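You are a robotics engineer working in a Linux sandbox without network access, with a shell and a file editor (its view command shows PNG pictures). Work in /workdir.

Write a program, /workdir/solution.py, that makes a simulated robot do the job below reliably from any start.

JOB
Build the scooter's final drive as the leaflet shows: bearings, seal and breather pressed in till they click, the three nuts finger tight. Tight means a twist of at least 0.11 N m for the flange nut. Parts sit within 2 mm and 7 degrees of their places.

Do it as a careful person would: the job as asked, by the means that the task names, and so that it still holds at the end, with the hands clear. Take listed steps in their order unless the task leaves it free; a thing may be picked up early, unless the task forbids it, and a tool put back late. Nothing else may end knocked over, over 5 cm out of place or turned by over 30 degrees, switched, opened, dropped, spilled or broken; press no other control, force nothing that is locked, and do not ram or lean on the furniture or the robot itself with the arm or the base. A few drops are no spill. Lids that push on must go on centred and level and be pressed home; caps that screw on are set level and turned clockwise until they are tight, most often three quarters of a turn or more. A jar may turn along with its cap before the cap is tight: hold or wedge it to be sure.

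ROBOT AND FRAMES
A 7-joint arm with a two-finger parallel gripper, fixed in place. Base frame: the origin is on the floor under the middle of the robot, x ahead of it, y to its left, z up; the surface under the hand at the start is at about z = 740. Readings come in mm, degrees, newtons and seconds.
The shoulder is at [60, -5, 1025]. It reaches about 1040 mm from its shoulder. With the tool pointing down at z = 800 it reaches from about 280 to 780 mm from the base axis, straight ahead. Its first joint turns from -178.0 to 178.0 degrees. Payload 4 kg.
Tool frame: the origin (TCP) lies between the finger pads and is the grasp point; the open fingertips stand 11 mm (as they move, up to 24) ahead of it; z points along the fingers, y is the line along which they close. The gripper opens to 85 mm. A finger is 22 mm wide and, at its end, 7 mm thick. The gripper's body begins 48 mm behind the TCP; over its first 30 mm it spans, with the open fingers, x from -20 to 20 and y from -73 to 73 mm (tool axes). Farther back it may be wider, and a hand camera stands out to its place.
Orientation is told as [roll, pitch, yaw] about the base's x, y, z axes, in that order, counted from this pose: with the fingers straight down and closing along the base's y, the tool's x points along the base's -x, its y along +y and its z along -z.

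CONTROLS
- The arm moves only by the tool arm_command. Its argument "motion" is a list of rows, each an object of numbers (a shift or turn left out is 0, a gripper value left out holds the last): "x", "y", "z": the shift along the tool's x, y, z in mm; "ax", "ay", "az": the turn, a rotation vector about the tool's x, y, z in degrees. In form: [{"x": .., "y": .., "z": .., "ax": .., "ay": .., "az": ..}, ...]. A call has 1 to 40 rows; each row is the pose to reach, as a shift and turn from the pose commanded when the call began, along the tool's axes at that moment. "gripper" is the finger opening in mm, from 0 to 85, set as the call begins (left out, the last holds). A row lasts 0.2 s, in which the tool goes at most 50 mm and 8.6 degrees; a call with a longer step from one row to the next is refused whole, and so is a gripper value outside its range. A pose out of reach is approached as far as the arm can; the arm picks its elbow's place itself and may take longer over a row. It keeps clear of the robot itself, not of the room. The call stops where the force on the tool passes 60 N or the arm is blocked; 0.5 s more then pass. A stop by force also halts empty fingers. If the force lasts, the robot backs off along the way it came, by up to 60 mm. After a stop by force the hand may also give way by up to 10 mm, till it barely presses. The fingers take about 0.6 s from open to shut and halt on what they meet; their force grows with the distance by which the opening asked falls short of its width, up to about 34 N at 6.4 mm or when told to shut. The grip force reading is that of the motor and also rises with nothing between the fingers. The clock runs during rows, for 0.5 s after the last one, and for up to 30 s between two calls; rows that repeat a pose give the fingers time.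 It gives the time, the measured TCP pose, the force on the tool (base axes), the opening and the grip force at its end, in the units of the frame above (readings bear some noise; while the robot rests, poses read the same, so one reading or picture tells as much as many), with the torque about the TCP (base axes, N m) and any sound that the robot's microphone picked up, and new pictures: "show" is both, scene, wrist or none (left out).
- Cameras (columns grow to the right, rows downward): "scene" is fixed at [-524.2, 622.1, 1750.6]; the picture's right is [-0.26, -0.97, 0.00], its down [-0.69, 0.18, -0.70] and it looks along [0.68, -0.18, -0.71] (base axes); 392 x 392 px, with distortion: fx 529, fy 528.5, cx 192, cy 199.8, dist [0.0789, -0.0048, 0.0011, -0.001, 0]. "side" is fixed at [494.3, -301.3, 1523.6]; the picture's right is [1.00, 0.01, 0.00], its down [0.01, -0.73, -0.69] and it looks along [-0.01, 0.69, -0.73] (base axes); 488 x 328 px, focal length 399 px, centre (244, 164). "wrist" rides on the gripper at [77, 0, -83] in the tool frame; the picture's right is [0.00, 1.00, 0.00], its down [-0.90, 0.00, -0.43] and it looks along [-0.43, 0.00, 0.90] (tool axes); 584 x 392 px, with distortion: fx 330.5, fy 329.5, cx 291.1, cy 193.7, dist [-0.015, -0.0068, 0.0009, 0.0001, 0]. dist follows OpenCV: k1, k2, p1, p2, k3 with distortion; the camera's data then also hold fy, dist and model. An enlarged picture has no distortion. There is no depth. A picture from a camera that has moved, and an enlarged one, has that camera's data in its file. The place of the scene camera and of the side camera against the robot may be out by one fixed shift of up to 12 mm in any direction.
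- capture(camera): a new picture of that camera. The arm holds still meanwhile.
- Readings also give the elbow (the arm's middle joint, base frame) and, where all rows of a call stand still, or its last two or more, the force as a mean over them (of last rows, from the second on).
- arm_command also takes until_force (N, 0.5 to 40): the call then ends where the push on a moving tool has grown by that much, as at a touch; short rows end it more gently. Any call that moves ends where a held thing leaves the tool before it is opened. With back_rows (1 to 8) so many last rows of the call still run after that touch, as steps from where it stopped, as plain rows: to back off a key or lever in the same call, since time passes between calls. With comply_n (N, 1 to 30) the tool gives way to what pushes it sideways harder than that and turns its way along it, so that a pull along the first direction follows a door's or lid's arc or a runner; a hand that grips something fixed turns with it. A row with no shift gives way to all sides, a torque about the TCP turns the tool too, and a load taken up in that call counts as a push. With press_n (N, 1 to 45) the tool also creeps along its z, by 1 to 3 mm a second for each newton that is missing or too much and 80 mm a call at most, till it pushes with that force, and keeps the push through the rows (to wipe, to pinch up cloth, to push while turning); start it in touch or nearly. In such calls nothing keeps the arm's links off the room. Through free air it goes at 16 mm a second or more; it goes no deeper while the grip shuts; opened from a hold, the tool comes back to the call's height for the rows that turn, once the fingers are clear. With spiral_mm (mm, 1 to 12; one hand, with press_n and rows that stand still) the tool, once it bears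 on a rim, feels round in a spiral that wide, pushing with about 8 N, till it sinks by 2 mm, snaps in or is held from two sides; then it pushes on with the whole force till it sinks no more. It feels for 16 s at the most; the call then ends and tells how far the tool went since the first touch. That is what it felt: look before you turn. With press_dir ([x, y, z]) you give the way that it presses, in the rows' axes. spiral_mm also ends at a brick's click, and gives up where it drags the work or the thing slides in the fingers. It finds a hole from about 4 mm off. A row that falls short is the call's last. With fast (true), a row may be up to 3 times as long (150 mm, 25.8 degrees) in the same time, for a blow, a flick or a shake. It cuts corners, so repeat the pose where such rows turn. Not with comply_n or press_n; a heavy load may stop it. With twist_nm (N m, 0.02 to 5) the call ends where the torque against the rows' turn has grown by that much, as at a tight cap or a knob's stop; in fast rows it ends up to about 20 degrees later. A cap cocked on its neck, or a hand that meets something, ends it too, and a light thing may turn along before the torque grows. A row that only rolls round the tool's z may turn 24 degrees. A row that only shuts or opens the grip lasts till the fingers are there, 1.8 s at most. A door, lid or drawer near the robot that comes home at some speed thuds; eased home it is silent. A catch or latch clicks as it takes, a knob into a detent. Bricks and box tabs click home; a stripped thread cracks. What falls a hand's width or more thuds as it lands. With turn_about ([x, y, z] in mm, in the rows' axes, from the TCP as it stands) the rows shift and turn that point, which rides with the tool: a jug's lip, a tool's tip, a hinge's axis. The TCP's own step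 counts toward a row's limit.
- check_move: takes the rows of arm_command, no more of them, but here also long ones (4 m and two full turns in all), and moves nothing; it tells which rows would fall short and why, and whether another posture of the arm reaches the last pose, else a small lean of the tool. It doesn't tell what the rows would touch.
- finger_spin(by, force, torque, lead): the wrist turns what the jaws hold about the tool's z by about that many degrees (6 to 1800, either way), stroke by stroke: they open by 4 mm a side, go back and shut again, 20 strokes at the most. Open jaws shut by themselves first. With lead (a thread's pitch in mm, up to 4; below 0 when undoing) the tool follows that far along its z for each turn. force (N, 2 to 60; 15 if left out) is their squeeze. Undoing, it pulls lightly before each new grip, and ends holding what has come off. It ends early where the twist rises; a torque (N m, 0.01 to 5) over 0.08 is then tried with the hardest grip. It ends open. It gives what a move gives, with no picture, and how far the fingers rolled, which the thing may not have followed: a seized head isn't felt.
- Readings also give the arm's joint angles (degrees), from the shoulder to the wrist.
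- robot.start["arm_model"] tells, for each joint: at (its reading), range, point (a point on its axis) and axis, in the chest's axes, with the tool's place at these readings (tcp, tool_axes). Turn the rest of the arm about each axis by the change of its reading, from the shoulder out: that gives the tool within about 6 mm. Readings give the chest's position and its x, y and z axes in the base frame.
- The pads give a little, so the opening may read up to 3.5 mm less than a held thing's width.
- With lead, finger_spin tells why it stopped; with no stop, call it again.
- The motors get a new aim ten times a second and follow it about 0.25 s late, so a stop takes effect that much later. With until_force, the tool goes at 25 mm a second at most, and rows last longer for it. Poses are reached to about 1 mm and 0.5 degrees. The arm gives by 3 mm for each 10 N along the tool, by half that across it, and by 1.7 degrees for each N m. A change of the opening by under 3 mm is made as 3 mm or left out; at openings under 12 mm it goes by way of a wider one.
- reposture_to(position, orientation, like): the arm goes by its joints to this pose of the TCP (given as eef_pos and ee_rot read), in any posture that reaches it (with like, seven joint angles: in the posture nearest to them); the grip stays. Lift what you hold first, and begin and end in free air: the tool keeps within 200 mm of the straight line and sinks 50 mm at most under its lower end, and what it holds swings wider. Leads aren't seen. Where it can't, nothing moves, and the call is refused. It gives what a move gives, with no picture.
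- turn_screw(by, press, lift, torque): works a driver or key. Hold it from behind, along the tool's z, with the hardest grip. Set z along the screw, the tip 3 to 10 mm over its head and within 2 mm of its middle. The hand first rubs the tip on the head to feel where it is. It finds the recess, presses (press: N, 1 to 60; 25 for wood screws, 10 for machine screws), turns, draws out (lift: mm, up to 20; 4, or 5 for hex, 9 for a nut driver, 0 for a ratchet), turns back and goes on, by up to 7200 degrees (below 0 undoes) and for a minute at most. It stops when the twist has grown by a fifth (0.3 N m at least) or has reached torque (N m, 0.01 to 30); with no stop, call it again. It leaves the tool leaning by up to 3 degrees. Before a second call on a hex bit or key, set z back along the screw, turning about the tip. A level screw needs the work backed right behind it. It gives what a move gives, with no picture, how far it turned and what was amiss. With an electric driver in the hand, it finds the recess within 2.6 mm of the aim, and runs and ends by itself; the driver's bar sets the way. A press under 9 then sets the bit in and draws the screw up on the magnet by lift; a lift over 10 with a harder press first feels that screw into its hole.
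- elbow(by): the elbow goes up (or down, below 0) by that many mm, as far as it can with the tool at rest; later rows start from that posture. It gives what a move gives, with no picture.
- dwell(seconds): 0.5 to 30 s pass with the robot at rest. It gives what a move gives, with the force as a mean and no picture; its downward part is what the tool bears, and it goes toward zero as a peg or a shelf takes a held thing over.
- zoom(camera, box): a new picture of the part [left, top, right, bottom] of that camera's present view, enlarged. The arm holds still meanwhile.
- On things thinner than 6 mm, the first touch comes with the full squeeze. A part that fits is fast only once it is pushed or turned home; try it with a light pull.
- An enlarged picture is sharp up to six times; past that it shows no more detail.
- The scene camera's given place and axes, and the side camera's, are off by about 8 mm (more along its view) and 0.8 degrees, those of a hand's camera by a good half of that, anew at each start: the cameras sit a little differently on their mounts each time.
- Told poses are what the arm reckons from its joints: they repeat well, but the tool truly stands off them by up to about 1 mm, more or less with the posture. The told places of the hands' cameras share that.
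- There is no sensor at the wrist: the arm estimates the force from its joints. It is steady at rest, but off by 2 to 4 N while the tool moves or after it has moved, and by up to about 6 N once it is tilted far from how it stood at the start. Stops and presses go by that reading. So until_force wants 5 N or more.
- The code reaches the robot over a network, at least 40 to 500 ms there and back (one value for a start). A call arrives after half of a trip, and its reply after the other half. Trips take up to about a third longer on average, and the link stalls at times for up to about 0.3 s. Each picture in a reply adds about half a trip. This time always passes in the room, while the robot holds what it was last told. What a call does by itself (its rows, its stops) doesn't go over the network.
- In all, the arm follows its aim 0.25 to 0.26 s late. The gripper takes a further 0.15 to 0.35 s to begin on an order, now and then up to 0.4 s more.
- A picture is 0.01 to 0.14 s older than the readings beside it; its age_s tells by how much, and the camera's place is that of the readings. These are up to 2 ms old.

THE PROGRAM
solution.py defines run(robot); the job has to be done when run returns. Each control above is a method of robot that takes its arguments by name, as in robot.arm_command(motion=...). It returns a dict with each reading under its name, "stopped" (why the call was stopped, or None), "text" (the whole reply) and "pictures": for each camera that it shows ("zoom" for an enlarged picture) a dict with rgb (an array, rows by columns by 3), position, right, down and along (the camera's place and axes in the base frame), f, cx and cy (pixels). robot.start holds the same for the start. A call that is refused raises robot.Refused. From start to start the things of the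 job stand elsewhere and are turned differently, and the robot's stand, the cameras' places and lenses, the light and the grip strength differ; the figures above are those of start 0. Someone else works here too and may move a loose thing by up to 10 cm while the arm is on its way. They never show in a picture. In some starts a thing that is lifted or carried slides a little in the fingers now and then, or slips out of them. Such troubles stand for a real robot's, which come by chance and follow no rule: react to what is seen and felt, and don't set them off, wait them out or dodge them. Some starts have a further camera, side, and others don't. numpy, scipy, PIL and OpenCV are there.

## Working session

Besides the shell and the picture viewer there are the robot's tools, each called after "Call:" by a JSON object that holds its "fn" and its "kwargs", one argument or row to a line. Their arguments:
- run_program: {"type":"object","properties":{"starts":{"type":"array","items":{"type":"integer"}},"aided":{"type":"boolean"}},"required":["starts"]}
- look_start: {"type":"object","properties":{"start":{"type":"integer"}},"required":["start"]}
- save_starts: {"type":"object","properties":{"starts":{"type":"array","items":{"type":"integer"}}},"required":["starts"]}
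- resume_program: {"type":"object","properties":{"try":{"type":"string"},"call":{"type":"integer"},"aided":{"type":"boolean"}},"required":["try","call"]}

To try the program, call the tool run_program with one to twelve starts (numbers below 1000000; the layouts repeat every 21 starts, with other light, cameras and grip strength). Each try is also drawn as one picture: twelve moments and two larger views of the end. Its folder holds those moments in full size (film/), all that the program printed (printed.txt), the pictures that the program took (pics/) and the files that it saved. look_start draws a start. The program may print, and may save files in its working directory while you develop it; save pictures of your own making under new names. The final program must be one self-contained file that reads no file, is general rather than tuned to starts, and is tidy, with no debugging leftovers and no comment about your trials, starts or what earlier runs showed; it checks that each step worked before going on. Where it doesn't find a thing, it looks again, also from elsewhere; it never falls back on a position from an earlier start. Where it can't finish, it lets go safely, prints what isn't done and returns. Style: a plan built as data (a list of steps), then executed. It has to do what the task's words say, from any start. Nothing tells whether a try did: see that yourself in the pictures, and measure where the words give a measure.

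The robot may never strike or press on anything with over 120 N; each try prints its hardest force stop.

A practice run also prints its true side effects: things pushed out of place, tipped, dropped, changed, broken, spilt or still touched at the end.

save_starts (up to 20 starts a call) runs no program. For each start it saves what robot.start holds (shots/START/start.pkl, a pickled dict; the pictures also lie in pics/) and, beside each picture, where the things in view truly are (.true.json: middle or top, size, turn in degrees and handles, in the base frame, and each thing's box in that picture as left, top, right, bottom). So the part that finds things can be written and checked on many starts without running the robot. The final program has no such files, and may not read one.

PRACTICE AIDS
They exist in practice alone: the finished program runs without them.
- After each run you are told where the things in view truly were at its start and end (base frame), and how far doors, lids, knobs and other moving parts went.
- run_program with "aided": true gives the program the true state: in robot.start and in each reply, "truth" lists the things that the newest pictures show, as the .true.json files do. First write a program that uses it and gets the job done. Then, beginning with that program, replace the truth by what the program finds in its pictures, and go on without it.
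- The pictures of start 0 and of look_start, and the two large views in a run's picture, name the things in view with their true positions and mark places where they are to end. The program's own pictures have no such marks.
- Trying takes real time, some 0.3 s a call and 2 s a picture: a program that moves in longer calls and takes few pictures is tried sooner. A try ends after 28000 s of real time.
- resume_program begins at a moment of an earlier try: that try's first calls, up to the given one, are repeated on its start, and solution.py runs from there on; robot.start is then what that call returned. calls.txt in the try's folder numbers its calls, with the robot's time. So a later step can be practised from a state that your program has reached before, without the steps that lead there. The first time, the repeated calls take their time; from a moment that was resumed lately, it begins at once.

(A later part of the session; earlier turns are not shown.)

```bash
cd /workdir && ls -la . dev runs && wc -l dev/*.py && cat dev/job.py
```

```text
.:
total 88
drwxr-xr-x  7 agent agent  4096 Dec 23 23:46 .
drwxr-xr-x 22 root  root   4096 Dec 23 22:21 ..
drwxr-xr-x  2 agent agent  4096 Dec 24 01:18 dev
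drwxr-xr-x  2 agent agent  4096 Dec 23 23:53 pics
drwxr-xr-x 30 agent agent  4096 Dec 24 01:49 runs
drwxr-xr-x 23 agent agent  4096 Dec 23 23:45 shots
-rw-r--r--  1 agent agent 59281 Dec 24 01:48 solution.py
drwxr-xr-x  3 agent agent  4096 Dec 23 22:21 start0

dev:
total 2040
drwxr-xr-x 2 agent agent   4096 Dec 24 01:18 .
drwxr-xr-x 7 agent agent   4096 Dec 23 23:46 ..
-rw-r--r-- 1 agent agent   5734 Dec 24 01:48 arm.py
-rw-r--r-- 1 agent agent   1403 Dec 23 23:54 ba0.py
-rw-r--r-- 1 agent agent    607 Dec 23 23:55 ba1.pkl
-rw-r--r-- 1 agent agent   1571 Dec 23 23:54 ba1.py
-rw-r--r-- 1 agent agent   1317 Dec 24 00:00 ba2.py
-rw-r--r-- 1 agent agent    899 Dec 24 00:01 ba3.py
-rw-r--r-- 1 agent agent   3113 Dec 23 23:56 base.py
-rw-r--r-- 1 agent agent    628 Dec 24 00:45 build.py
-rw-r--r-- 1 agent agent    208 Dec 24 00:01 cal0.npy
-rw-r--r-- 1 agent agent   4303 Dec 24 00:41 cals.pkl
-rw-r--r-- 1 agent agent   1036 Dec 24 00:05 dist.py
-rw-r--r-- 1 agent agent   4703 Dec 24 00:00 efit.py
-rw-r--r-- 1 agent agent   1512 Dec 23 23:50 exp1.py
-rw-r--r-- 1 agent agent   2704 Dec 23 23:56 exp2.py
-rw-r--r-- 1 agent agent   2037 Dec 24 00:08 exp3.py
-rw-r--r-- 1 agent agent    400 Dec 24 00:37 gal.py
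-rw-r--r-- 1 agent agent   1151 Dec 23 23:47 geo.py
-rw-r--r-- 1 agent agent  20835 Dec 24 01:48 job.py
-rw-r--r-- 1 agent agent  54751 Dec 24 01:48 lib.py
-rw-r--r-- 1 agent agent   3281 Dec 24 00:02 m2.py
-rw-r--r-- 1 agent agent    861 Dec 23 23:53 mont.py
-rw-r--r-- 1 agent agent   4447 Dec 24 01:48 rec.py
-rw-r--r-- 1 agent agent    982 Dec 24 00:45 show.py
-rw-r--r-- 1 agent agent   2450 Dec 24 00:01 side.py
-rw-r--r-- 1 agent agent    728 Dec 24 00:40 t1.py
-rw-r--r-- 1 agent agent    718 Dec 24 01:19 t10.py
-rw-r--r-- 1 agent agent   1332 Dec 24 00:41 t2.py
-rw-r--r-- 1 agent agent    497 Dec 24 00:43 t3.py
-rw-r--r-- 1 agent agent   1405 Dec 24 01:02 t4.py
-rw-r--r-- 1 agent agent 908656 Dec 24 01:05 t4_0.pkl
-rw-r--r-- 1 agent agent 903917 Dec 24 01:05 t4_1.pkl
-rw-r--r-- 1 agent agent    822 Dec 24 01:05 t5.py
-rw-r--r-- 1 agent agent    543 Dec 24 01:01 t6.py
-rw-r--r-- 1 agent agent   1593 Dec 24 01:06 t7.py
-rw-r--r-- 1 agent agent    988 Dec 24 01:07 t8.py
-rw-r--r-- 1 agent agent   1576 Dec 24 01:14 t9.py
-rw-r--r-- 1 agent agent   1467 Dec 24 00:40 tools.py
-rw-r--r-- 1 agent agent  28148 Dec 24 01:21 vision.py

runs:
total 120
drwxr-xr-x 30 agent agent 4096 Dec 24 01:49 .
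drwxr-xr-x  7 agent agent 4096 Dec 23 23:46 ..
drwxr-xr-x  4 agent agent 4096 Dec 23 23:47 003_start0
drwxr-xr-x  4 agent agent 4096 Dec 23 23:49 004_start0
drwxr-xr-x  4 agent agent 4096 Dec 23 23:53 005_start0
drwxr-xr-x  4 agent agent 4096 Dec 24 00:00 006_start0
drwxr-xr-x  4 agent agent 4096 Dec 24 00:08 007_start1
drwxr-xr-x  4 agent agent 4096 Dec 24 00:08 007_start15
drwxr-xr-x  4 agent agent 4096 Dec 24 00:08 007_start9
drwxr-xr-x  4 agent agent 4096 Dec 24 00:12 008_start12
drwxr-xr-x  4 agent agent 4096 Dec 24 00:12 008_start14
drwxr-xr-x  4 agent agent 4096 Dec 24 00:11 008_start17
drwxr-xr-x  4 agent agent 4096 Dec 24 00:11 008_start18
drwxr-xr-x  4 agent agent 4096 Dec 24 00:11 008_start19
drwxr-xr-x  4 agent agent 4096 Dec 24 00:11 008_start2
drwxr-xr-x  4 agent agent 4096 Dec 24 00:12 008_start3
drwxr-xr-x  4 agent agent 4096 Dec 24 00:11 008_start4
drwxr-xr-x  4 agent agent 4096 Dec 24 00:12 008_start5
drwxr-xr-x  4 agent agent 4096 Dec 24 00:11 008_start6
drwxr-xr-x  4 agent agent 4096 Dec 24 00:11 008_start7
drwxr-xr-x  4 agent agent 4096 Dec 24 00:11 008_start8
drwxr-xr-x  4 agent agent 4096 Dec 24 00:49 009_start0
drwxr-xr-x  4 agent agent 4096 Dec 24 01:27 010_start1
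drwxr-xr-x  4 agent agent 4096 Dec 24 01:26 010_start3
drwxr-xr-x  4 agent agent 4096 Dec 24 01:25 010_start7
drwxr-xr-x  4 agent agent 4096 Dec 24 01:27 010_start9
drwxr-xr-x  4 agent agent 4096 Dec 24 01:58 011_start1
drwxr-xr-x  4 agent agent 4096 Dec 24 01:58 011_start3
drwxr-xr-x  4 agent agent 4096 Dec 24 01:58 011_start7
drwxr-xr-x  4 agent agent 4096 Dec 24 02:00 011_start9
   138 dev/arm.py
    24 dev/ba0.py
    23 dev/ba1.py
    24 dev/ba2.py
    18 dev/ba3.py
    57 dev/base.py
     9 dev/build.py
    19 dev/dist.py
    89 dev/efit.py
    32 dev/exp1.py
    50 dev/exp2.py
    39 dev/exp3.py
    11 dev/gal.py
    27 dev/geo.py
   450 dev/job.py
  1160 dev/lib.py
    51 dev/m2.py
    15 dev/mont.py
    61 dev/rec.py
    21 dev/show.py
    30 dev/side.py
    12 dev/t1.py
    13 dev/t10.py
    23 dev/t2.py
     8 dev/t3.py
    25 dev/t4.py
    11 dev/t5.py
    11 dev/t6.py
    27 dev/t7.py
    16 dev/t8.py
    25 dev/t9.py
    18 dev/tools.py
   571 dev/vision.py
  3108 total


# ---------------------------------------------------------------- the job

TABLE_Z = 740.8
TABLE, MAT, RACK = 0.0, 4.2, 11.1
CLEAR = 110.0


@dataclass(frozen=True)
class Grip:
    """How a kind of part is held: the width and spot gripped, and the fingertips' height over its foot."""
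    width: float
    tips: float
    at: tuple = (0.0, 0.0)
    yaws: tuple = tuple(range(0, 360, 15))
    aside: float = 0.0
    floors: tuple = (MAT, TABLE)


GRIPS = {
    "cover": Grip(22, 45),
    "gasket": Grip(6, -2.5, at=(37, 40.6), yaws=(4.5, 184.5), floors=(RACK, MAT, TABLE)),
    "large gear": Grip(23, 11.5),
    "small gear": Grip(23, 11),
    "bearing": Grip(35, 2.2),
    "input shaft": Grip(14.7, 36.8),
    "nut": Grip(14, 3.5, yaws=tuple(range(0, 360, 60))),
    "breather": Grip(15, 4),
    "collar": Grip(22, 2),
    "output shaft": Grip(14.7, 48),
    "countershaft": Grip(14.7, 29),
    "washer": Grip(28, -2, floors=(RACK, MAT, TABLE)),
    "seal": Grip(28, 2.5),
    "dowel": Grip(8, 12, aside=3),
}


@dataclass(frozen=True)
class Step:
    """One part to fit. Its foot ends at place (case frame); it starts to engage entry above that,
    and is let go release above it. A gear's teeth go between those of its mate."""
    name: str
    kind: str
    place: tuple
    entry: float
    release: float = 0.0
    finish: str = None
    mate: str = None


PLAN = [
    Step("wide-end bearing", "bearing", (42, 0, 17), 7, 5, "press"),
    Step("middle bearing", "bearing", (-2, 0, 17), 7, 5, "press"),
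    Step("narrow-end bearing", "bearing", (-42, 0, 17), 10, 10, "press"),
    Step("countershaft", "countershaft", (-2, 0, 16.5), 11.5),
    Step("output shaft", "output shaft", (42, 0, 17.5), 10.5),
    Step("large gear", "large gear", (42, 0, 30.5), 67.5, mate="countershaft"),
    Step("collar", "collar", (42, 0, 50.5), 47.5),
    Step("input shaft", "input shaft", (-42, 0, 17.5), 11.5),
    Step("small gear", "small gear", (-2, 0, 41), 26, mate="input shaft"),
    Step("washer", "washer", (-2, 0, 57), 10),
    Step("first dowel", "dowel", (*DOWEL_HOLES[0], 18), 10),
    Step("second dowel", "dowel", (*DOWEL_HOLES[1], 18), 10),
    Step("gasket", "gasket", (0, 0, 28), 58, 16),
    Step("cover", "cover", (0, 0, 29.5), 68.5),
    Step("first nut", "nut", (*STUDS[0], 72), 14, finish="screw"),
    Step("second nut", "nut", (*STUDS[1], 72), 14, finish="screw"),
    Step("third nut", "nut", (*STUDS[2], 72), 14, finish="screw"),
    Step("seal", "seal", (42, 0, 72), 26, 2, "press"),
    Step("breather", "breather", (*NIPPLE, 72), 8, finish="press"),
]


class Part:
    def __init__(self, kind, pose):
        self.kind, self.shape, self.pose = kind, SHAPES[kind], pose

    @property
    def point(self):
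        return self.pose[:3, 3]

    @property
    def middle(self):
        return apply(self.pose, self.shape.height / 2 * UP)

    @property
    def size(self):
        return max(self.shape.radius, self.shape.height / 2)

    @property
    def solids(self):
        return self.shape.solids_at(self.pose)

    def seen_in(self, view):
        return (view.match(self.shape, self.pose)[0] > 0.62 * self.shape.usual
                and view.has_colour(self.shape, self.pose))


def solids_of(parts):
    return np.vstack([np.zeros((0, 6))] + [part.solids for part in parts])


def grasp_pose(grip, yaw, lean):
    """The hand's pose in the part's frame: the pads' lowest corners are grip.tips above its foot."""
    along = grip.aside - min(6.0, lean / 3)
    height = grip.tips + (11 + along) * np.sin(np.radians(lean))
    return hand_pose((*grip.at, height), yaw, lean) @ pose_of((-along, 0, -tip_reach(grip.width)))


def bearing_of_mats(picture):
    """The bearing of the blue mats in a fixed camera's picture, or None."""
    hsv = cv2.cvtColor(np.ascontiguousarray(picture["rgb"], np.uint8), cv2.COLOR_RGB2HSV)
    rows, columns = np.nonzero(cv2.inRange(hsv, (98, 85, 60), (120, 255, 255)))
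    rays = (np.outer(columns - picture["cx"], picture["right"]) + np.outer(rows - picture["cy"], picture["down"])
            + picture["f"] * np.array(picture["along"]))
    eye = np.array(picture["position"])
    spots = (eye + rays * (TABLE_Z - eye[2]) / rays[:, 2:] - SHOULDER)[:, :2]
    spots = spots[abs(norm(spots, axis=1) - 575) < 225]
    if len(spots) < 500:
        return None
    return float(np.percentile(np.degrees(np.arctan2(spots[:, 1], spots[:, 0])), [5, 95]).mean())


class Job:
    def __init__(self, robot):
        self.robot, self.arm = robot, Arm(robot)
        self.case = self.leaflet = self.held = None
        self.loose, self.built = [], {}

    # ---- what is known of the scene

    @property
    def floor(self):
        return TABLE_Z if self.case is None else self.case[2, 3]

    def assembly(self):
        return [Part("case", self.case)] + [Part(p.kind, self.case @ p.pose) for p in self.built.values()]

    def obstacles(self, near):
        parts = self.assembly() + self.loose + ([] if self.leaflet is None else [Part("leaflet", self.leaflet)])
        points = np.vstack([apply(part.pose, part.shape.skin) for part in parts])
        return points[norm(points[:, :2] - near[:2], axis=1) < 130]

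    def look(self, points, margin):
        view = self.arm.look_at(points, margin)
        view.solids = solids_of(self.assembly()[1:])
        return view

    # ---- getting about

    def aloft(self, pose, under=24.0):
        """The pose at the height where a thing that hangs so far under the TCP clears all parts."""
        return shifted(pose, (self.floor + CLEAR + under - pose[2, 3]) * UP)

    def travel(self, goal, under=24.0, **options):
        """Up, across at the nearer of the two ranges, and down."""
        here, there = polar(self.arm.pose), polar(goal)
        height = self.floor + CLEAR + under
        way = []
        if abs(here[0] - there[0]) > 0.5 or norm(np.delete(here - there, 2)) > 8:
            if here[2] < height - 2:
                here[2] = height
                way.append(from_polar(*here))
            if abs(here[1] - there[1]) > 40 and abs(here[0] - there[0]) > 5:
                near, far = (there, here) if there[1] < here[1] else (here, there)
                way.append(from_polar(far[0], near[1], max(near[2], height), *near[3:]))
            if there[2] < height - 2:
                there[2] = height
                way.append(from_polar(*there))
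        self.arm.move(*way, goal, **options)

    def station(self, bearing, distance=587.0):
        """A high pose from which the camera looks straight down."""
        return from_polar(bearing, distance, self.floor + 371, 0, 25.5)

    # ---- finding things

    def find_case(self):
        arm, shape = self.arm, SHAPES["case"]
        guesses = (bearing_of_mats(picture) for name, picture in self.robot.start["pictures"].items()
                   if name != "wrist")
        first = next((guess for guess in guesses if guess is not None), bearing_of(arm.pose[:3, 3]))
        arm.note(self.robot.reposture_to(
            position=from_polar(first, 480, 1100)[:3, 3].tolist(),
            orientation=[0, 25.5, float(wrap(first - 180))], like=[first, 0, 0, 95, 0, 60, 0]))
        for turn in (0, 25, -25, 50, -50, 75, -75):
            arm.move(self.station(first + turn))
            found = detect([arm.picture((87, 60, 497, 335))], shape, [TABLE_Z], 1, ())
            if found and abs(range_of(found[0][:3, 3]) - 560) < 200:
                self.case = found[0]
                return
        raise Trouble("the gear case is nowhere to be seen")

    def calibrate(self):
        arm, centre = self.arm, self.case[:3, 3] + 33 * UP
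        bearing, distance = bearing_of(centre), range_of(centre)
        stations = [from_polar(bearing, distance - 33, self.floor + 190, 0, 25.5)]
        for twist, turn, nearer in ((-120, 0, -20), (-40, 3.5, 0), (40, -3.5, 0), (120, 0, 20)):
            stations.append(from_polar(bearing + turn, distance - nearer, self.floor + 160, twist))
        views = []
        for station in stations:
            arm.move(station)
            views.append(arm.look_at(centre, 85))
        arm.correction, self.case = calibrate(views, self.case)
        if min(view.match(SHAPES["case"], self.case)[0] for view in views) < 0.6:
            raise Trouble("the views of the gear case don't agree")

    def find_leaflet(self):
        bearing, shape = bearing_of(self.case[:3, 3]), SHAPES["leaflet"]
        self.travel(self.station(bearing))
        view = self.arm.picture((0, 0, *FRAME))
        pose = scan(view, shape, pose_of(self.case[:3, 3] + 150 * heading(bearing), bearing), 110, 28)
        pose = fit([view], shape, pose, (9, 9, 0, 0, 0, 5), reaches=(6, 3, 2))
        self.leaflet = pose if view.match(shape, pose)[0] > 0.6 else None

    def take_stock(self, views):
        """Look in the pictures for each part that the plan still needs and that isn't known."""
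        for kind, grip in GRIPS.items():
            needed = sum(step.kind == kind and step.name not in self.built for step in PLAN)
            missing = needed - sum(part.kind == kind for part in self.loose)
            if missing > 0:
                taken = solids_of(self.assembly() + self.loose)
                for view in views:
                    view.solids = taken[taken[:, 5] > self.floor + 20]
                floors = [self.floor + level for level in grip.floors]
                self.loose += [Part(kind, pose) for pose in detect(views, SHAPES[kind], floors, missing, taken)]

    def survey(self, turns=(22, 44, 0, -22, -44)):
        views = []
        for turn in turns:
            self.travel(self.station(bearing_of(self.case[:3, 3]) + turn), gripper=85.0)
            views += [self.arm.picture((116, top, 468, top + 236)) for top in (0, 156)]
        self.take_stock(views)

    def search_near(self, point):
        views = []
        for side in (-1, 1):
            distance = min(range_of(point) - 25, 640)
            self.travel(from_polar(bearing_of(point) + side * np.degrees(35 / distance), distance,
                                   self.floor + 230, 0, 25.5), gripper=85.0)
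            views.append(self.arm.look_at(point, 140))
        self.take_stock(views)

    def locate(self, part, view, reach):
        """Bring a loose part's pose up to date from a close picture; a part that has gone is sought."""
        view.solids = solids_of(other for other in self.assembly() + self.loose if other is not part)
        turn = 3 if part.shape.period == 360 or reach < 5 else 180
        part.pose = fit([view], part.shape, scan(view, part.shape, part.pose, reach, turn), (3, 3, 0, 0, 0, 10))
        if not part.seen_in(view):
            self.loose.remove(part)
            self.search_near(part.point)
            raise Trouble(f"the {part.kind} is no longer where it was")

    def settle_floor(self, part, views):
        """Tell from two pictures what the part stands on."""
        sight = views[-1].eye - apply(part.pose, part.shape.height * UP)
        choices = [fit(views, part.shape, shifted(part.pose, sight / sight[2] * (self.floor + level - part.point[2])),
                       (2, 2, 0, 0, 0, 3)) for level in GRIPS[part.kind].floors]
        pose = max(choices, key=lambda choice: sum(view.match(part.shape, choice, blur=0.15)[0] for view in views))
        part.pose = fit(views[-1:], part.shape, pose, (1, 1, 0, 0, 0, 3))

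    # ---- planning

    def goal_yaws(self, step, part_yaw):
        """The turns of the part, in the case's frame, that suit this step."""
        period = SHAPES[step.kind].period
        if period == 360:
            return [0.0]
        if step.mate is None:
            return np.arange(0, 360, 15.0) + part_yaw
        mate = self.built[step.mate]
        toward = 0 if mate.point[0] > step.place[0] else 180
        phase = 0.5 - (yaw_of(mate.pose) - toward - 180) / mate.shape.period
        return toward + (phase + np.arange(round(360 / period))) * period

    def plan_placing(self, step, in_hand, under):
        """How good the best turn for the part in its place is for the hand, and that turn."""
        width, points = GRIPS[step.kind].width, self.obstacles(apply(self.case, step.place))
        best = (-np.inf, None)
        for yaw in self.goal_yaws(step, yaw_of(in_hand)):
            hand = self.case @ pose_of(step.place, yaw) @ inv(in_hand)
            if reachable(self.aloft(hand, under)):
                room = min(clearance(shifted(hand, (step.release + rise) * UP), width + spare, points)
                           for rise, spare in ((4, 0), (4, 6), (20, 6)))
                best = max(best, (min(room, 5) - abs(polar(hand)[3]) / 150, yaw), key=lambda entry: entry[0])
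        return best

    def plan_grasp(self, step, part):
        """The hand's pose in the part's frame, and how far the part then hangs under the TCP."""
        grip, points = GRIPS[part.kind], self.obstacles(part.point)
        options = []
        for yaw in grip.yaws:
            for lean in range(0, 46, 3):
                grasp = grasp_pose(grip, yaw, lean)
                hand, under = part.pose @ grasp, max(24, grasp[2, 3])
                if reachable(hand) and reachable(self.aloft(hand, under)):
                    room = min(clearance(shifted(hand, rise * UP), grip.width + 9, points) for rise in (3, 30, 80))
                    options.append((min(room, 4) - lean / 12 - abs(polar(hand)[3]) / 150, grasp, under))
                    if room > 3.5:
                        break
        if not options:
            raise Trouble(f"the {part.kind} is out of reach")
        options.sort(key=lambda option: -option[0])
        if part.shape.period == 360:
            options = options[:30]
            options.sort(key=lambda option: -option[0] - self.plan_placing(step, inv(option[1]), option[2])[0])
        return options[0][1:]

    # ---- handling parts

    def choose(self, step):
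        for look_again in (None, self.survey):
            if look_again:
                look_again()
            parts = [part for part in self.loose if part.kind == step.kind]
            if parts:
                return max(parts, key=lambda part: range_of(part.point))
        raise Trouble(f"no {step.kind} is to be seen")

    def hover_over(self, part):
        distance = range_of(part.point)
        for lean in range(0, 50, 5):
            pose = from_polar(bearing_of(part.point) - np.degrees(45 / distance), distance - 45 - lean,
                              self.floor + CLEAR + 24, 0, lean)
            if reachable(pose):
                break
        self.travel(pose, gripper=70.0)

    def pick(self, step):
        arm, grip, part = self.arm, GRIPS[step.kind], self.choose(step)
        self.hover_over(part)
        first = arm.look_at(part.middle, part.size + 20)
        self.locate(part, first, 12)
        grasp, self.under = self.plan_grasp(step, part)
        rise = min(part.shape.height - grip.tips + 14, 40)
        self.travel(shifted(part.pose @ grasp, rise * UP), gripper=grip.width + 9.0)
        second = arm.look_at(part.middle, part.size + 8)
        self.locate(part, second, 4)
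        self.settle_floor(part, [first, second])
        goal = part.pose @ grasp
        arm.move(shifted(goal, (rise - 6) * UP), goal, until_force=7)
        if arm.measured[2, 3] > goal[2, 3] + 2:
            raise Trouble(f"the fingers met something on their way down to the {part.kind}")
        self.locate(part, arm.look_at(part.middle, part.size + 6), 2)
        in_hand = inv(arm.pose) @ part.pose
        in_hand[1, 3] -= apply(in_hand, (*grip.at, grip.tips))[1]
        arm.fingers(0)
        if abs(arm.opening - grip.width + 0.5) > 3:
            raise Trouble(f"the fingers missed the {part.kind}")
        self.loose.remove(part)
        self.held, arm.holding = Part(part.kind, in_hand), True
        arm.lift(14, stride=5)

    def check_hold(self, view):
        """See how the held part sits in the fingers."""
        shape, pose = self.held.shape, view.hand @ self.held.pose
        axes = pose_of(yaw=hand_angles(view.hand)[0])[:3, :3]
        pose = fit([view], shape, scan(view, shape, pose, 2, 3), (2, 1, 0.15, 0.1, 0.5, 3), axes)
        self.held.pose = inv(view.hand) @ pose

    def aim(self, step, yaw):
        """Look at the case and the held part together; the hand's pose that puts the part in its place."""
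        part = Part(step.kind, self.arm.pose @ self.held.pose)
        view = self.look([part.middle, apply(self.case, step.place)], max(45, part.size))
        solids, view.solids = view.solids, view.solids[:0]
        self.check_hold(view)
        view.solids = np.vstack([solids, part.shape.solids_at(view.hand @ self.held.pose)])
        target = self.built.get("cover", Part("case", np.eye(4)))
        pose = self.case @ target.pose
        pose = fit([view], target.shape, scan(view, target.shape, pose, 2), (2, 2, 0, 0, 0, 1))
        self.case = pose @ inv(target.pose)
        return self.case @ pose_of(step.place, yaw) @ inv(self.held.pose)

    def place(self, step):
        arm, grip = self.arm, GRIPS[step.kind]
        worth, yaw = self.plan_placing(step, self.held.pose, self.under)
        goal = self.case @ pose_of(step.place, yaw) @ inv(self.held.pose)
        self.travel(self.aloft(goal, self.under), self.under)
        goal = self.aim(step, yaw)
        arm.move(shifted(goal, (step.entry + 5) * UP), stride=20)
        goal = self.aim(step, yaw)
        arm.move(shifted(goal, (step.entry + 2) * UP), shifted(goal, (step.release or -3) * UP), until_force=10)
        short = arm.measured[2, 3] - goal[2, 3]
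        print(step.name, "worth", round(worth, 1), "short", round(short, 1), arm.reply["contact_force"])
        arm.pose = shifted(arm.pose, 0 * UP)
        arm.move(shifted(goal, (short + 0.3) * UP))
        self.held = None
        arm.fingers(grip.width + 6)
        arm.lift(min(SHAPES[step.kind].height - grip.tips + 14, 40), stride=10)
        return Part(step.kind, self.case @ pose_of(step.place, yaw)), short

    def verify(self, part, short):
        shape, goal = part.shape, part.pose
        view = self.look(part.point + shape.height * UP, shape.radius + 12)
        best = (-1, goal)
        for yaw in np.arange(0, shape.period, shape.period / 12) if 0 < shape.period < 360 else [0]:
            shifts = np.outer(np.arange(-3, short + 4, 0.4), UP)
            scores = view.match(shape, goal @ pose_of(yaw=yaw), shifts)
            best = max(best, (scores.max(), shifted(goal @ pose_of(yaw=yaw), shifts[scores.argmax()])), key=lambda e: e[0])
        pose = fit([view], shape, best[1], (0.03, 0.03, 5, 0.5, 0.5, 5))
        print("  sits", np.round((inv(self.case) @ pose)[:3, 3], 1), "tilt", round(tilt_of(pose), 1), "match", np.round(view.match(shape, pose), 2))
        part.pose = goal @ pose_of(yaw=yaw_of(pose) - yaw_of(goal))
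        return pose[2, 3] - goal[2, 3]

    def push_home(self, step, part, short):
        arm = self.arm
        opening = 0 if step.kind == "breather" else 18
        goal = hand_pose(part.point + (part.shape.height + 24) * UP, hand_angles(arm.pose)[0])
        arm.move(shifted(goal, (short + 10) * UP), gripper=float(opening))
        arm.move(shifted(goal, -4 * UP), until_force=8)
        deepest = arm.press(30)
        print("  pressed to", round(deepest[2, 3] - goal[2, 3], 1))
        arm.lift(14, gripper=50.0)

    def screw(self, step, part, short):
        arm = self.arm
        grasp = min((grasp_pose(GRIPS["nut"], yaw, 0) for yaw in GRIPS["nut"].yaws),
                    key=lambda grasp: abs(polar(part.pose @ grasp)[3]))
        goal = shifted(part.pose @ grasp, short * UP)
        arm.move(shifted(goal, 20 * UP), gripper=23.0)
        arm.move(shifted(goal, 14 * UP), goal, until_force=7)
        for _ in range(2):
            reply = arm.note(self.robot.finger_spin(by=1200, force=15, torque=0.2, lead=1.25))
            arm.pose = arm.measured
            if "twist" in reply["text"]:
                break
        arm.lift(25)

    def do(self, step):
        for attempt in range(4):
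            try:
                self.pick(step)
                part, short = self.place(step)
                break
            except Trouble as trouble:
                print(step.name, trouble)
                if self.arm.holding or attempt == 3:
                    raise
                if self.held:
                    point, self.held = self.arm.pose[:3, 3] * (1, 1, 0) + self.floor * UP, None
                    self.search_near(point)
        short = self.verify(part, short)
        if step.finish == "press":
            self.push_home(step, part, short)
            self.verify(part, 0)
        if step.finish == "screw":
            self.screw(step, part, short)
            self.verify(part, short)
        self.built[step.name] = Part(step.kind, inv(self.case) @ part.pose)
```

```bash
cd /workdir && cat dev/arm.py && cat dev/rec.py && cat dev/build.py && cat dev/show.py
```

```text
# ---------------------------------------------------------------- moving the arm

SHOULDER = np.array([60.0, 0.0, 1025.0])
WRIST_BEHIND_TCP, ARM_SPAN = 312.0, 712.0
FRAME = np.array([584, 392])
LENS = 330.0, np.array([291.1, 193.7])
HAND_BODY = np.array([[(-20, 0, -78), (20, 73, -48)], [(-45, 0, -190), (45, 48, -78)],
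                      [(40, 0, -115), (100, 48, -68)]], float)


class Trouble(Exception):
    """A step went wrong; the text says how."""


def bearing_of(point):
    return np.degrees(np.arctan2(point[1] - SHOULDER[1], point[0] - SHOULDER[0]))


def range_of(point):
    return float(norm(point[:2] - SHOULDER[:2]))


def polar(pose):
    """Bearing, range, height, wrist roll (0 with the camera outward), pitch and roll of the hand."""
    point, (yaw, pitch, roll) = pose[:3, 3], hand_angles(pose)
    return np.array([bearing_of(point), range_of(point), point[2],
                     wrap(yaw - bearing_of(point) + 180), pitch, roll])


def from_polar(bearing, distance, height, twist=0.0, pitch=0.0, roll=0.0):
    point = SHOULDER * (1, 1, 0) + distance * heading(bearing) + height * UP
    return hand_pose(point, bearing + twist - 180, pitch, roll)


def stretch(pose):
    return norm(pose[:3, 3] - WRIST_BEHIND_TCP * pose[:3, 2] - SHOULDER)


def reachable(pose):
    return stretch(pose) <= ARM_SPAN and abs(polar(pose)[3]) <= 155


def clearance(pose, opening, points):
    """The least distance from the hand to the points."""
    local = apply(inv(pose), points)
    local[:, 1] = abs(local[:, 1])
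    boxes = np.vstack([finger_boxes(opening), HAND_BODY])
    outside = np.maximum(np.maximum(boxes[:, :1] - local, local - boxes[:, 1:]), 0)
    return np.sqrt((outside * outside).sum(2).min(initial=1e4))


class Arm:
    """The robot's controls in terms of poses in the base frame."""

    def __init__(self, robot):
        self.robot, self.correction = robot, np.eye(4)
        self.pose, self.holding = np.eye(4), False
        self.note(robot.start)

    def note(self, reply):
        """Take in a reply. self.pose is the commanded pose, which under a load is not the measured one."""
        self.reply, self.opening = reply, reply["opening"]
        self.measured = hand_pose(reply["eef_pos"], *reply["ee_rot"][::-1])
        astray = norm(self.measured[:3, 3] - self.pose[:3, 3]) > 2.5 and norm(reply["contact_force"]) < 4.5
        if reply["stopped"] or astray:
            self.pose = self.measured
        return reply

    def follow(self, way, **options):
        """Go through the poses. Only a touch that was asked for may end the way early."""
        while way:
            leg, way = way[:20], way[20:]
            rows = []
            for pose in leg:
                step = inv(self.pose) @ pose
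                turn = Rotation.from_matrix(step[:3, :3]).as_rotvec(degrees=True)
                rows.append(dict(zip(("x", "y", "z", "ax", "ay", "az"), map(float, [*step[:3, 3], *turn]))))
            reply = self.robot.arm_command(motion=rows, **options)
            self.pose = leg[-1]
            stopped = self.note(reply)["stopped"]
            if stopped and "held thing" in stopped:
                if self.holding:
                    self.holding = False
                    raise Trouble("the part slipped out of the fingers")
            elif stopped and not {"until_force", "press_n"} & set(options):
                raise Trouble(f"the arm {stopped}")
            if stopped:
                break

    def move(self, *goals, stride=40.0, **options):
        """Go to each goal in turn, swinging round the shoulder rather than across it."""
        way, here = [], polar(self.pose)
        for goal in goals:
            change = polar(goal) - here
            length = norm([np.radians(change[0]) * (here[1] + max(change[1], 0)), *change[1:3]])
            turn = norm([change[0] + change[3], *change[4:]])
            count = int(np.ceil(max(length / stride, turn / 8, 1)))
            way += [from_polar(*(here + change * (k + 1) / count)) for k in range(count)]
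            here = here + change
        self.follow(way + way[-1:], **options)

    def lift(self, rise, **options):
        self.move(shifted(self.pose, rise * UP), **options)

    def fingers(self, opening):
        self.holding = False
        self.follow([self.pose] * 3, gripper=float(opening))

    def press(self, force, rows=8, **options):
        """Push straight down, ease off again, and tell the pose reached under the load."""
        self.follow([self.pose] * rows, press_n=float(force), press_dir=(-self.pose[2, :3]).tolist(), **options)
        deepest = self.pose = self.measured
        for _ in range(5):
            load = self.reply["contact_force"][2]
            if load < 4:
                break
            self.lift(load / 1.8, stride=8)
        self.pose = self.measured
        return deepest

    def picture(self, box):
        reply = self.robot.zoom(camera="wrist", box=[int(round(side)) for side in box])
        view = View(reply["pictures"]["zoom"], self.opening, self.correction)
        self.pose = view.hand
        return view

    def look_at(self, points, margin):
        """An enlarged picture that holds the points with a margin (mm) round them."""
        local = apply(inv(self.pose @ MOUNT @ self.correction), np.atleast_2d(points))
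        depth = np.maximum(local[:, 2:], 40)
        low, high = (np.clip((local[:, :2] + side) / depth * LENS[0] + LENS[1], 0, FRAME)
                     for side in (-margin, margin))
        low, high = low.min(0), high.max(0)
        size = FRAME * max(1 / 6, *((high - low) / FRAME))
        corner = np.clip((low + high - size) / 2, 0, FRAME - size)
        return self.picture([*corner, *(corner + size)])


# ======== development recorder
import pickle, base64, zlib, traceback
np.set_printoptions(precision=2, suppress=True, linewidth=170)
LOG = []; PICS = []; OUT = open("trace.txt", "w"); NCALL = [CFG.get("call", 0)]
_print = print
def print(*a):
    _print("#", *a, file=OUT); OUT.flush()
def trace(*a): _print(*a, file=OUT); OUT.flush()
class Spy:
    def __init__(s, r): s.r = r; s.start = r.start; s.Refused = r.Refused
    def __getattr__(s, n):
        def f(**kw):
            r = getattr(s.r, n)(**kw); NCALL[0] += 1
            o = {k: (np.round(v, 2).tolist() if k != "show" and k != "camera" else v) for k, v in kw.items() if k not in ("motion", "press_dir")}
            if n == "zoom":
                s.truth = r.get("truth"); trace(NCALL[0], "zoom pic", len(PICS))
            elif "eef_pos" in r:
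                extra = [l for l in r["text"].split("\n") if l.split(":")[0] not in ("time_s", "eef_pos", "ee_rot", "contact_force", "torque", "opening", "gripper_force", "joint angles", "elbow", "chest position", "chest axes", "mean force", "stops so far", "joints allow a turn about the tool's z of")]
                trace(NCALL[0], n[:3], len(kw.get("motion", [])), o, "t", r["time_s"], r["eef_pos"], r["ee_rot"], "F", r["contact_force"], "w", r["opening"], r["gripper_force"], "|".join(extra).replace("the force on the tool changed by as much as was asked; the commanded pose now lies on the row's line, as far along as the tool got", "FORCE"))
            return r
        return f
_vinit = View.__init__
def vinit(s, picture, opening, correction):
    _vinit(s, picture, opening, correction); s.idx = len(PICS)
    PICS.append(dict(picture, rgb=cv2.imencode(".webp", np.asarray(picture["rgb"]), [cv2.IMWRITE_WEBP_QUALITY, 101])[1], opening=opening, correction=correction, truth=getattr(SPY[0], "__dict__", {}).get("truth")))
View.__init__ = vinit
_fit = fit
def fit(views, shape, pose, *a, **k):
    out = _fit(views, shape, pose, *a, **k)
    kind = [n for n, x in SHAPES.items() if x is shape][0]
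    if not QUIET[0]:
        LOG.append(dict(views=[v.idx for v in views], kind=kind, start=pose, pose=out, solids=views[-1].solids))
        trace("   fit", kind, [v.idx for v in views], out[:3, 3], "d", out[:3, 3] - pose[:3, 3], "yaw %.1f tilt %.1f" % (yaw_of(out), tilt_of(out)), "q %.2f" % views[-1].match(shape, out)[0])
    return out
QUIET = [False]; SPY = [None]
KIND = {'gear case on its stand':'case','dark countershaft':'countershaft','long output shaft':'output shaft','golden input shaft':'input shaft','large final gear':'large gear','smaller counter gear':'small gear','bronze collar':'collar','countershaft washer':'washer','case dowel':'dowel','green case gasket':'gasket','gear case cover':'cover','ball bearing':'bearing','flange nut':'nut','oil seal':'seal','red breather cap':'breather'}
def state(job):
    d = {k: v for k, v in job.__dict__.items() if k not in ("robot", "arm", "loose", "built", "held")}
    return dict(d=d, loose=[(p.kind, p.pose) for p in job.loose], built={k: (p.kind, p.pose) for k, p in job.built.items()}, cor=job.arm.correction, call=NCALL[0])
_stock = Job.take_stock
def stock(s, views):
    q = QUIET[0]; QUIET[0] = True; n = len(s.loose); _stock(s, views); QUIET[0] = q
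    trace("   found", [(p.kind, np.round(p.point).tolist()) for p in s.loose[n:]])
Job.take_stock = stock
def run(robot):
    robot = SPY[0] = Spy(robot); job = Job(robot); S = {}
    try:
        if "state" in CFG:
            st = pickle.loads(zlib.decompress(base64.b64decode(CFG["state"]))); job.__dict__.update(st["d"]); job.arm.correction = st["cor"]
            job.loose = [Part(*p) for p in st["loose"]]; job.built = {k: Part(*p) for k, p in st["built"].items()}
        else:
            QUIET[0] = True; job.find_case(); job.calibrate(); job.find_leaflet(); job.survey(); QUIET[0] = False
            trace("stock", len(job.loose), job.leaflet is not None, job.arm.correction[:3, 3], job.case[:3, 3])
        for k in CFG["steps"]:
            job.arm.lift(0.01) if CFG.get('mark') else None; S[k] = state(job); trace("=== step", k, PLAN[k].name, "from call", NCALL[0]); job.do(PLAN[k])
        job.travel(job.aloft(job.arm.pose, 30), 24); S[k + 1] = state(job)
        job.look(job.case[:3, 3] + 40 * UP, 70)
    except Exception as e: print(traceback.format_exc()); _print('END', k if S else -1, repr(e)[:150])
    finally: pickle.dump(dict(log=LOG, pics=PICS, states=S), open("log.pkl", "wb"))
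"""build.py 'steps' [run_dir step] : aided development build"""
import sys,pickle,base64,zlib
cfg=dict(steps=list(eval(sys.argv[1])))
if len(sys.argv)>2:
    st=pickle.load(open(sys.argv[2]+'/log.pkl','rb'))['states'][cfg['steps'][0]]
    cfg['state']=base64.b64encode(zlib.compress(pickle.dumps(st))).decode();cfg['call']=st['call'];print('resume at call',st['call'])
src='from dataclasses import dataclass\n'+''.join(open(f'/workdir/dev/{n}.py').read() for n in('vision','arm','job'))
open('/workdir/dev/lib.py','w').write(src)
open('/workdir/solution.py','w').write(src+f'\nCFG={cfg!r}\n'+open('/workdir/dev/rec.py').read())
"""show.py run_dir 'pic indices' cols [width] [crop]: pictures with the last fits drawn"""
from tools import *
from lib import *
def load(d):
    D=pickle.load(open(d+'/log.pkl','rb'))
    for p in D['pics']: p['rgb']=cv2.imdecode(p['rgb'],1)
    return D
def view(D,i):
    p=D['pics'][i];return View(p,p['opening'],p['correction'])
if __name__=='__main__':
    D=load(sys.argv[1]);n=len(D['pics']);idx=[i%n for i in eval(sys.argv[2]) if i<n];ims=[]
    for i in idx:
        v=view(D,i);last={}
        for e in D['log']:
            if i==e['views'][-1]: last[e['kind']]=e
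        im=v.image.astype(np.uint8).copy()
        for k,e in last.items():
            v.solids=e['solids']
            for u,w in v.project(v.outline(SHAPES[k],e['pose'])[0]): cv2.circle(im,(int(round(u*16)),int(round(w*16))),12,(255,0,255) if k!='case' else (0,255,0),-1,cv2.LINE_AA,4)
        ims.append(im)
    mont(ims,int(sys.argv[3]),'pics/t.png',int(sys.argv[4]) if len(sys.argv)>4 else None,idx)
```

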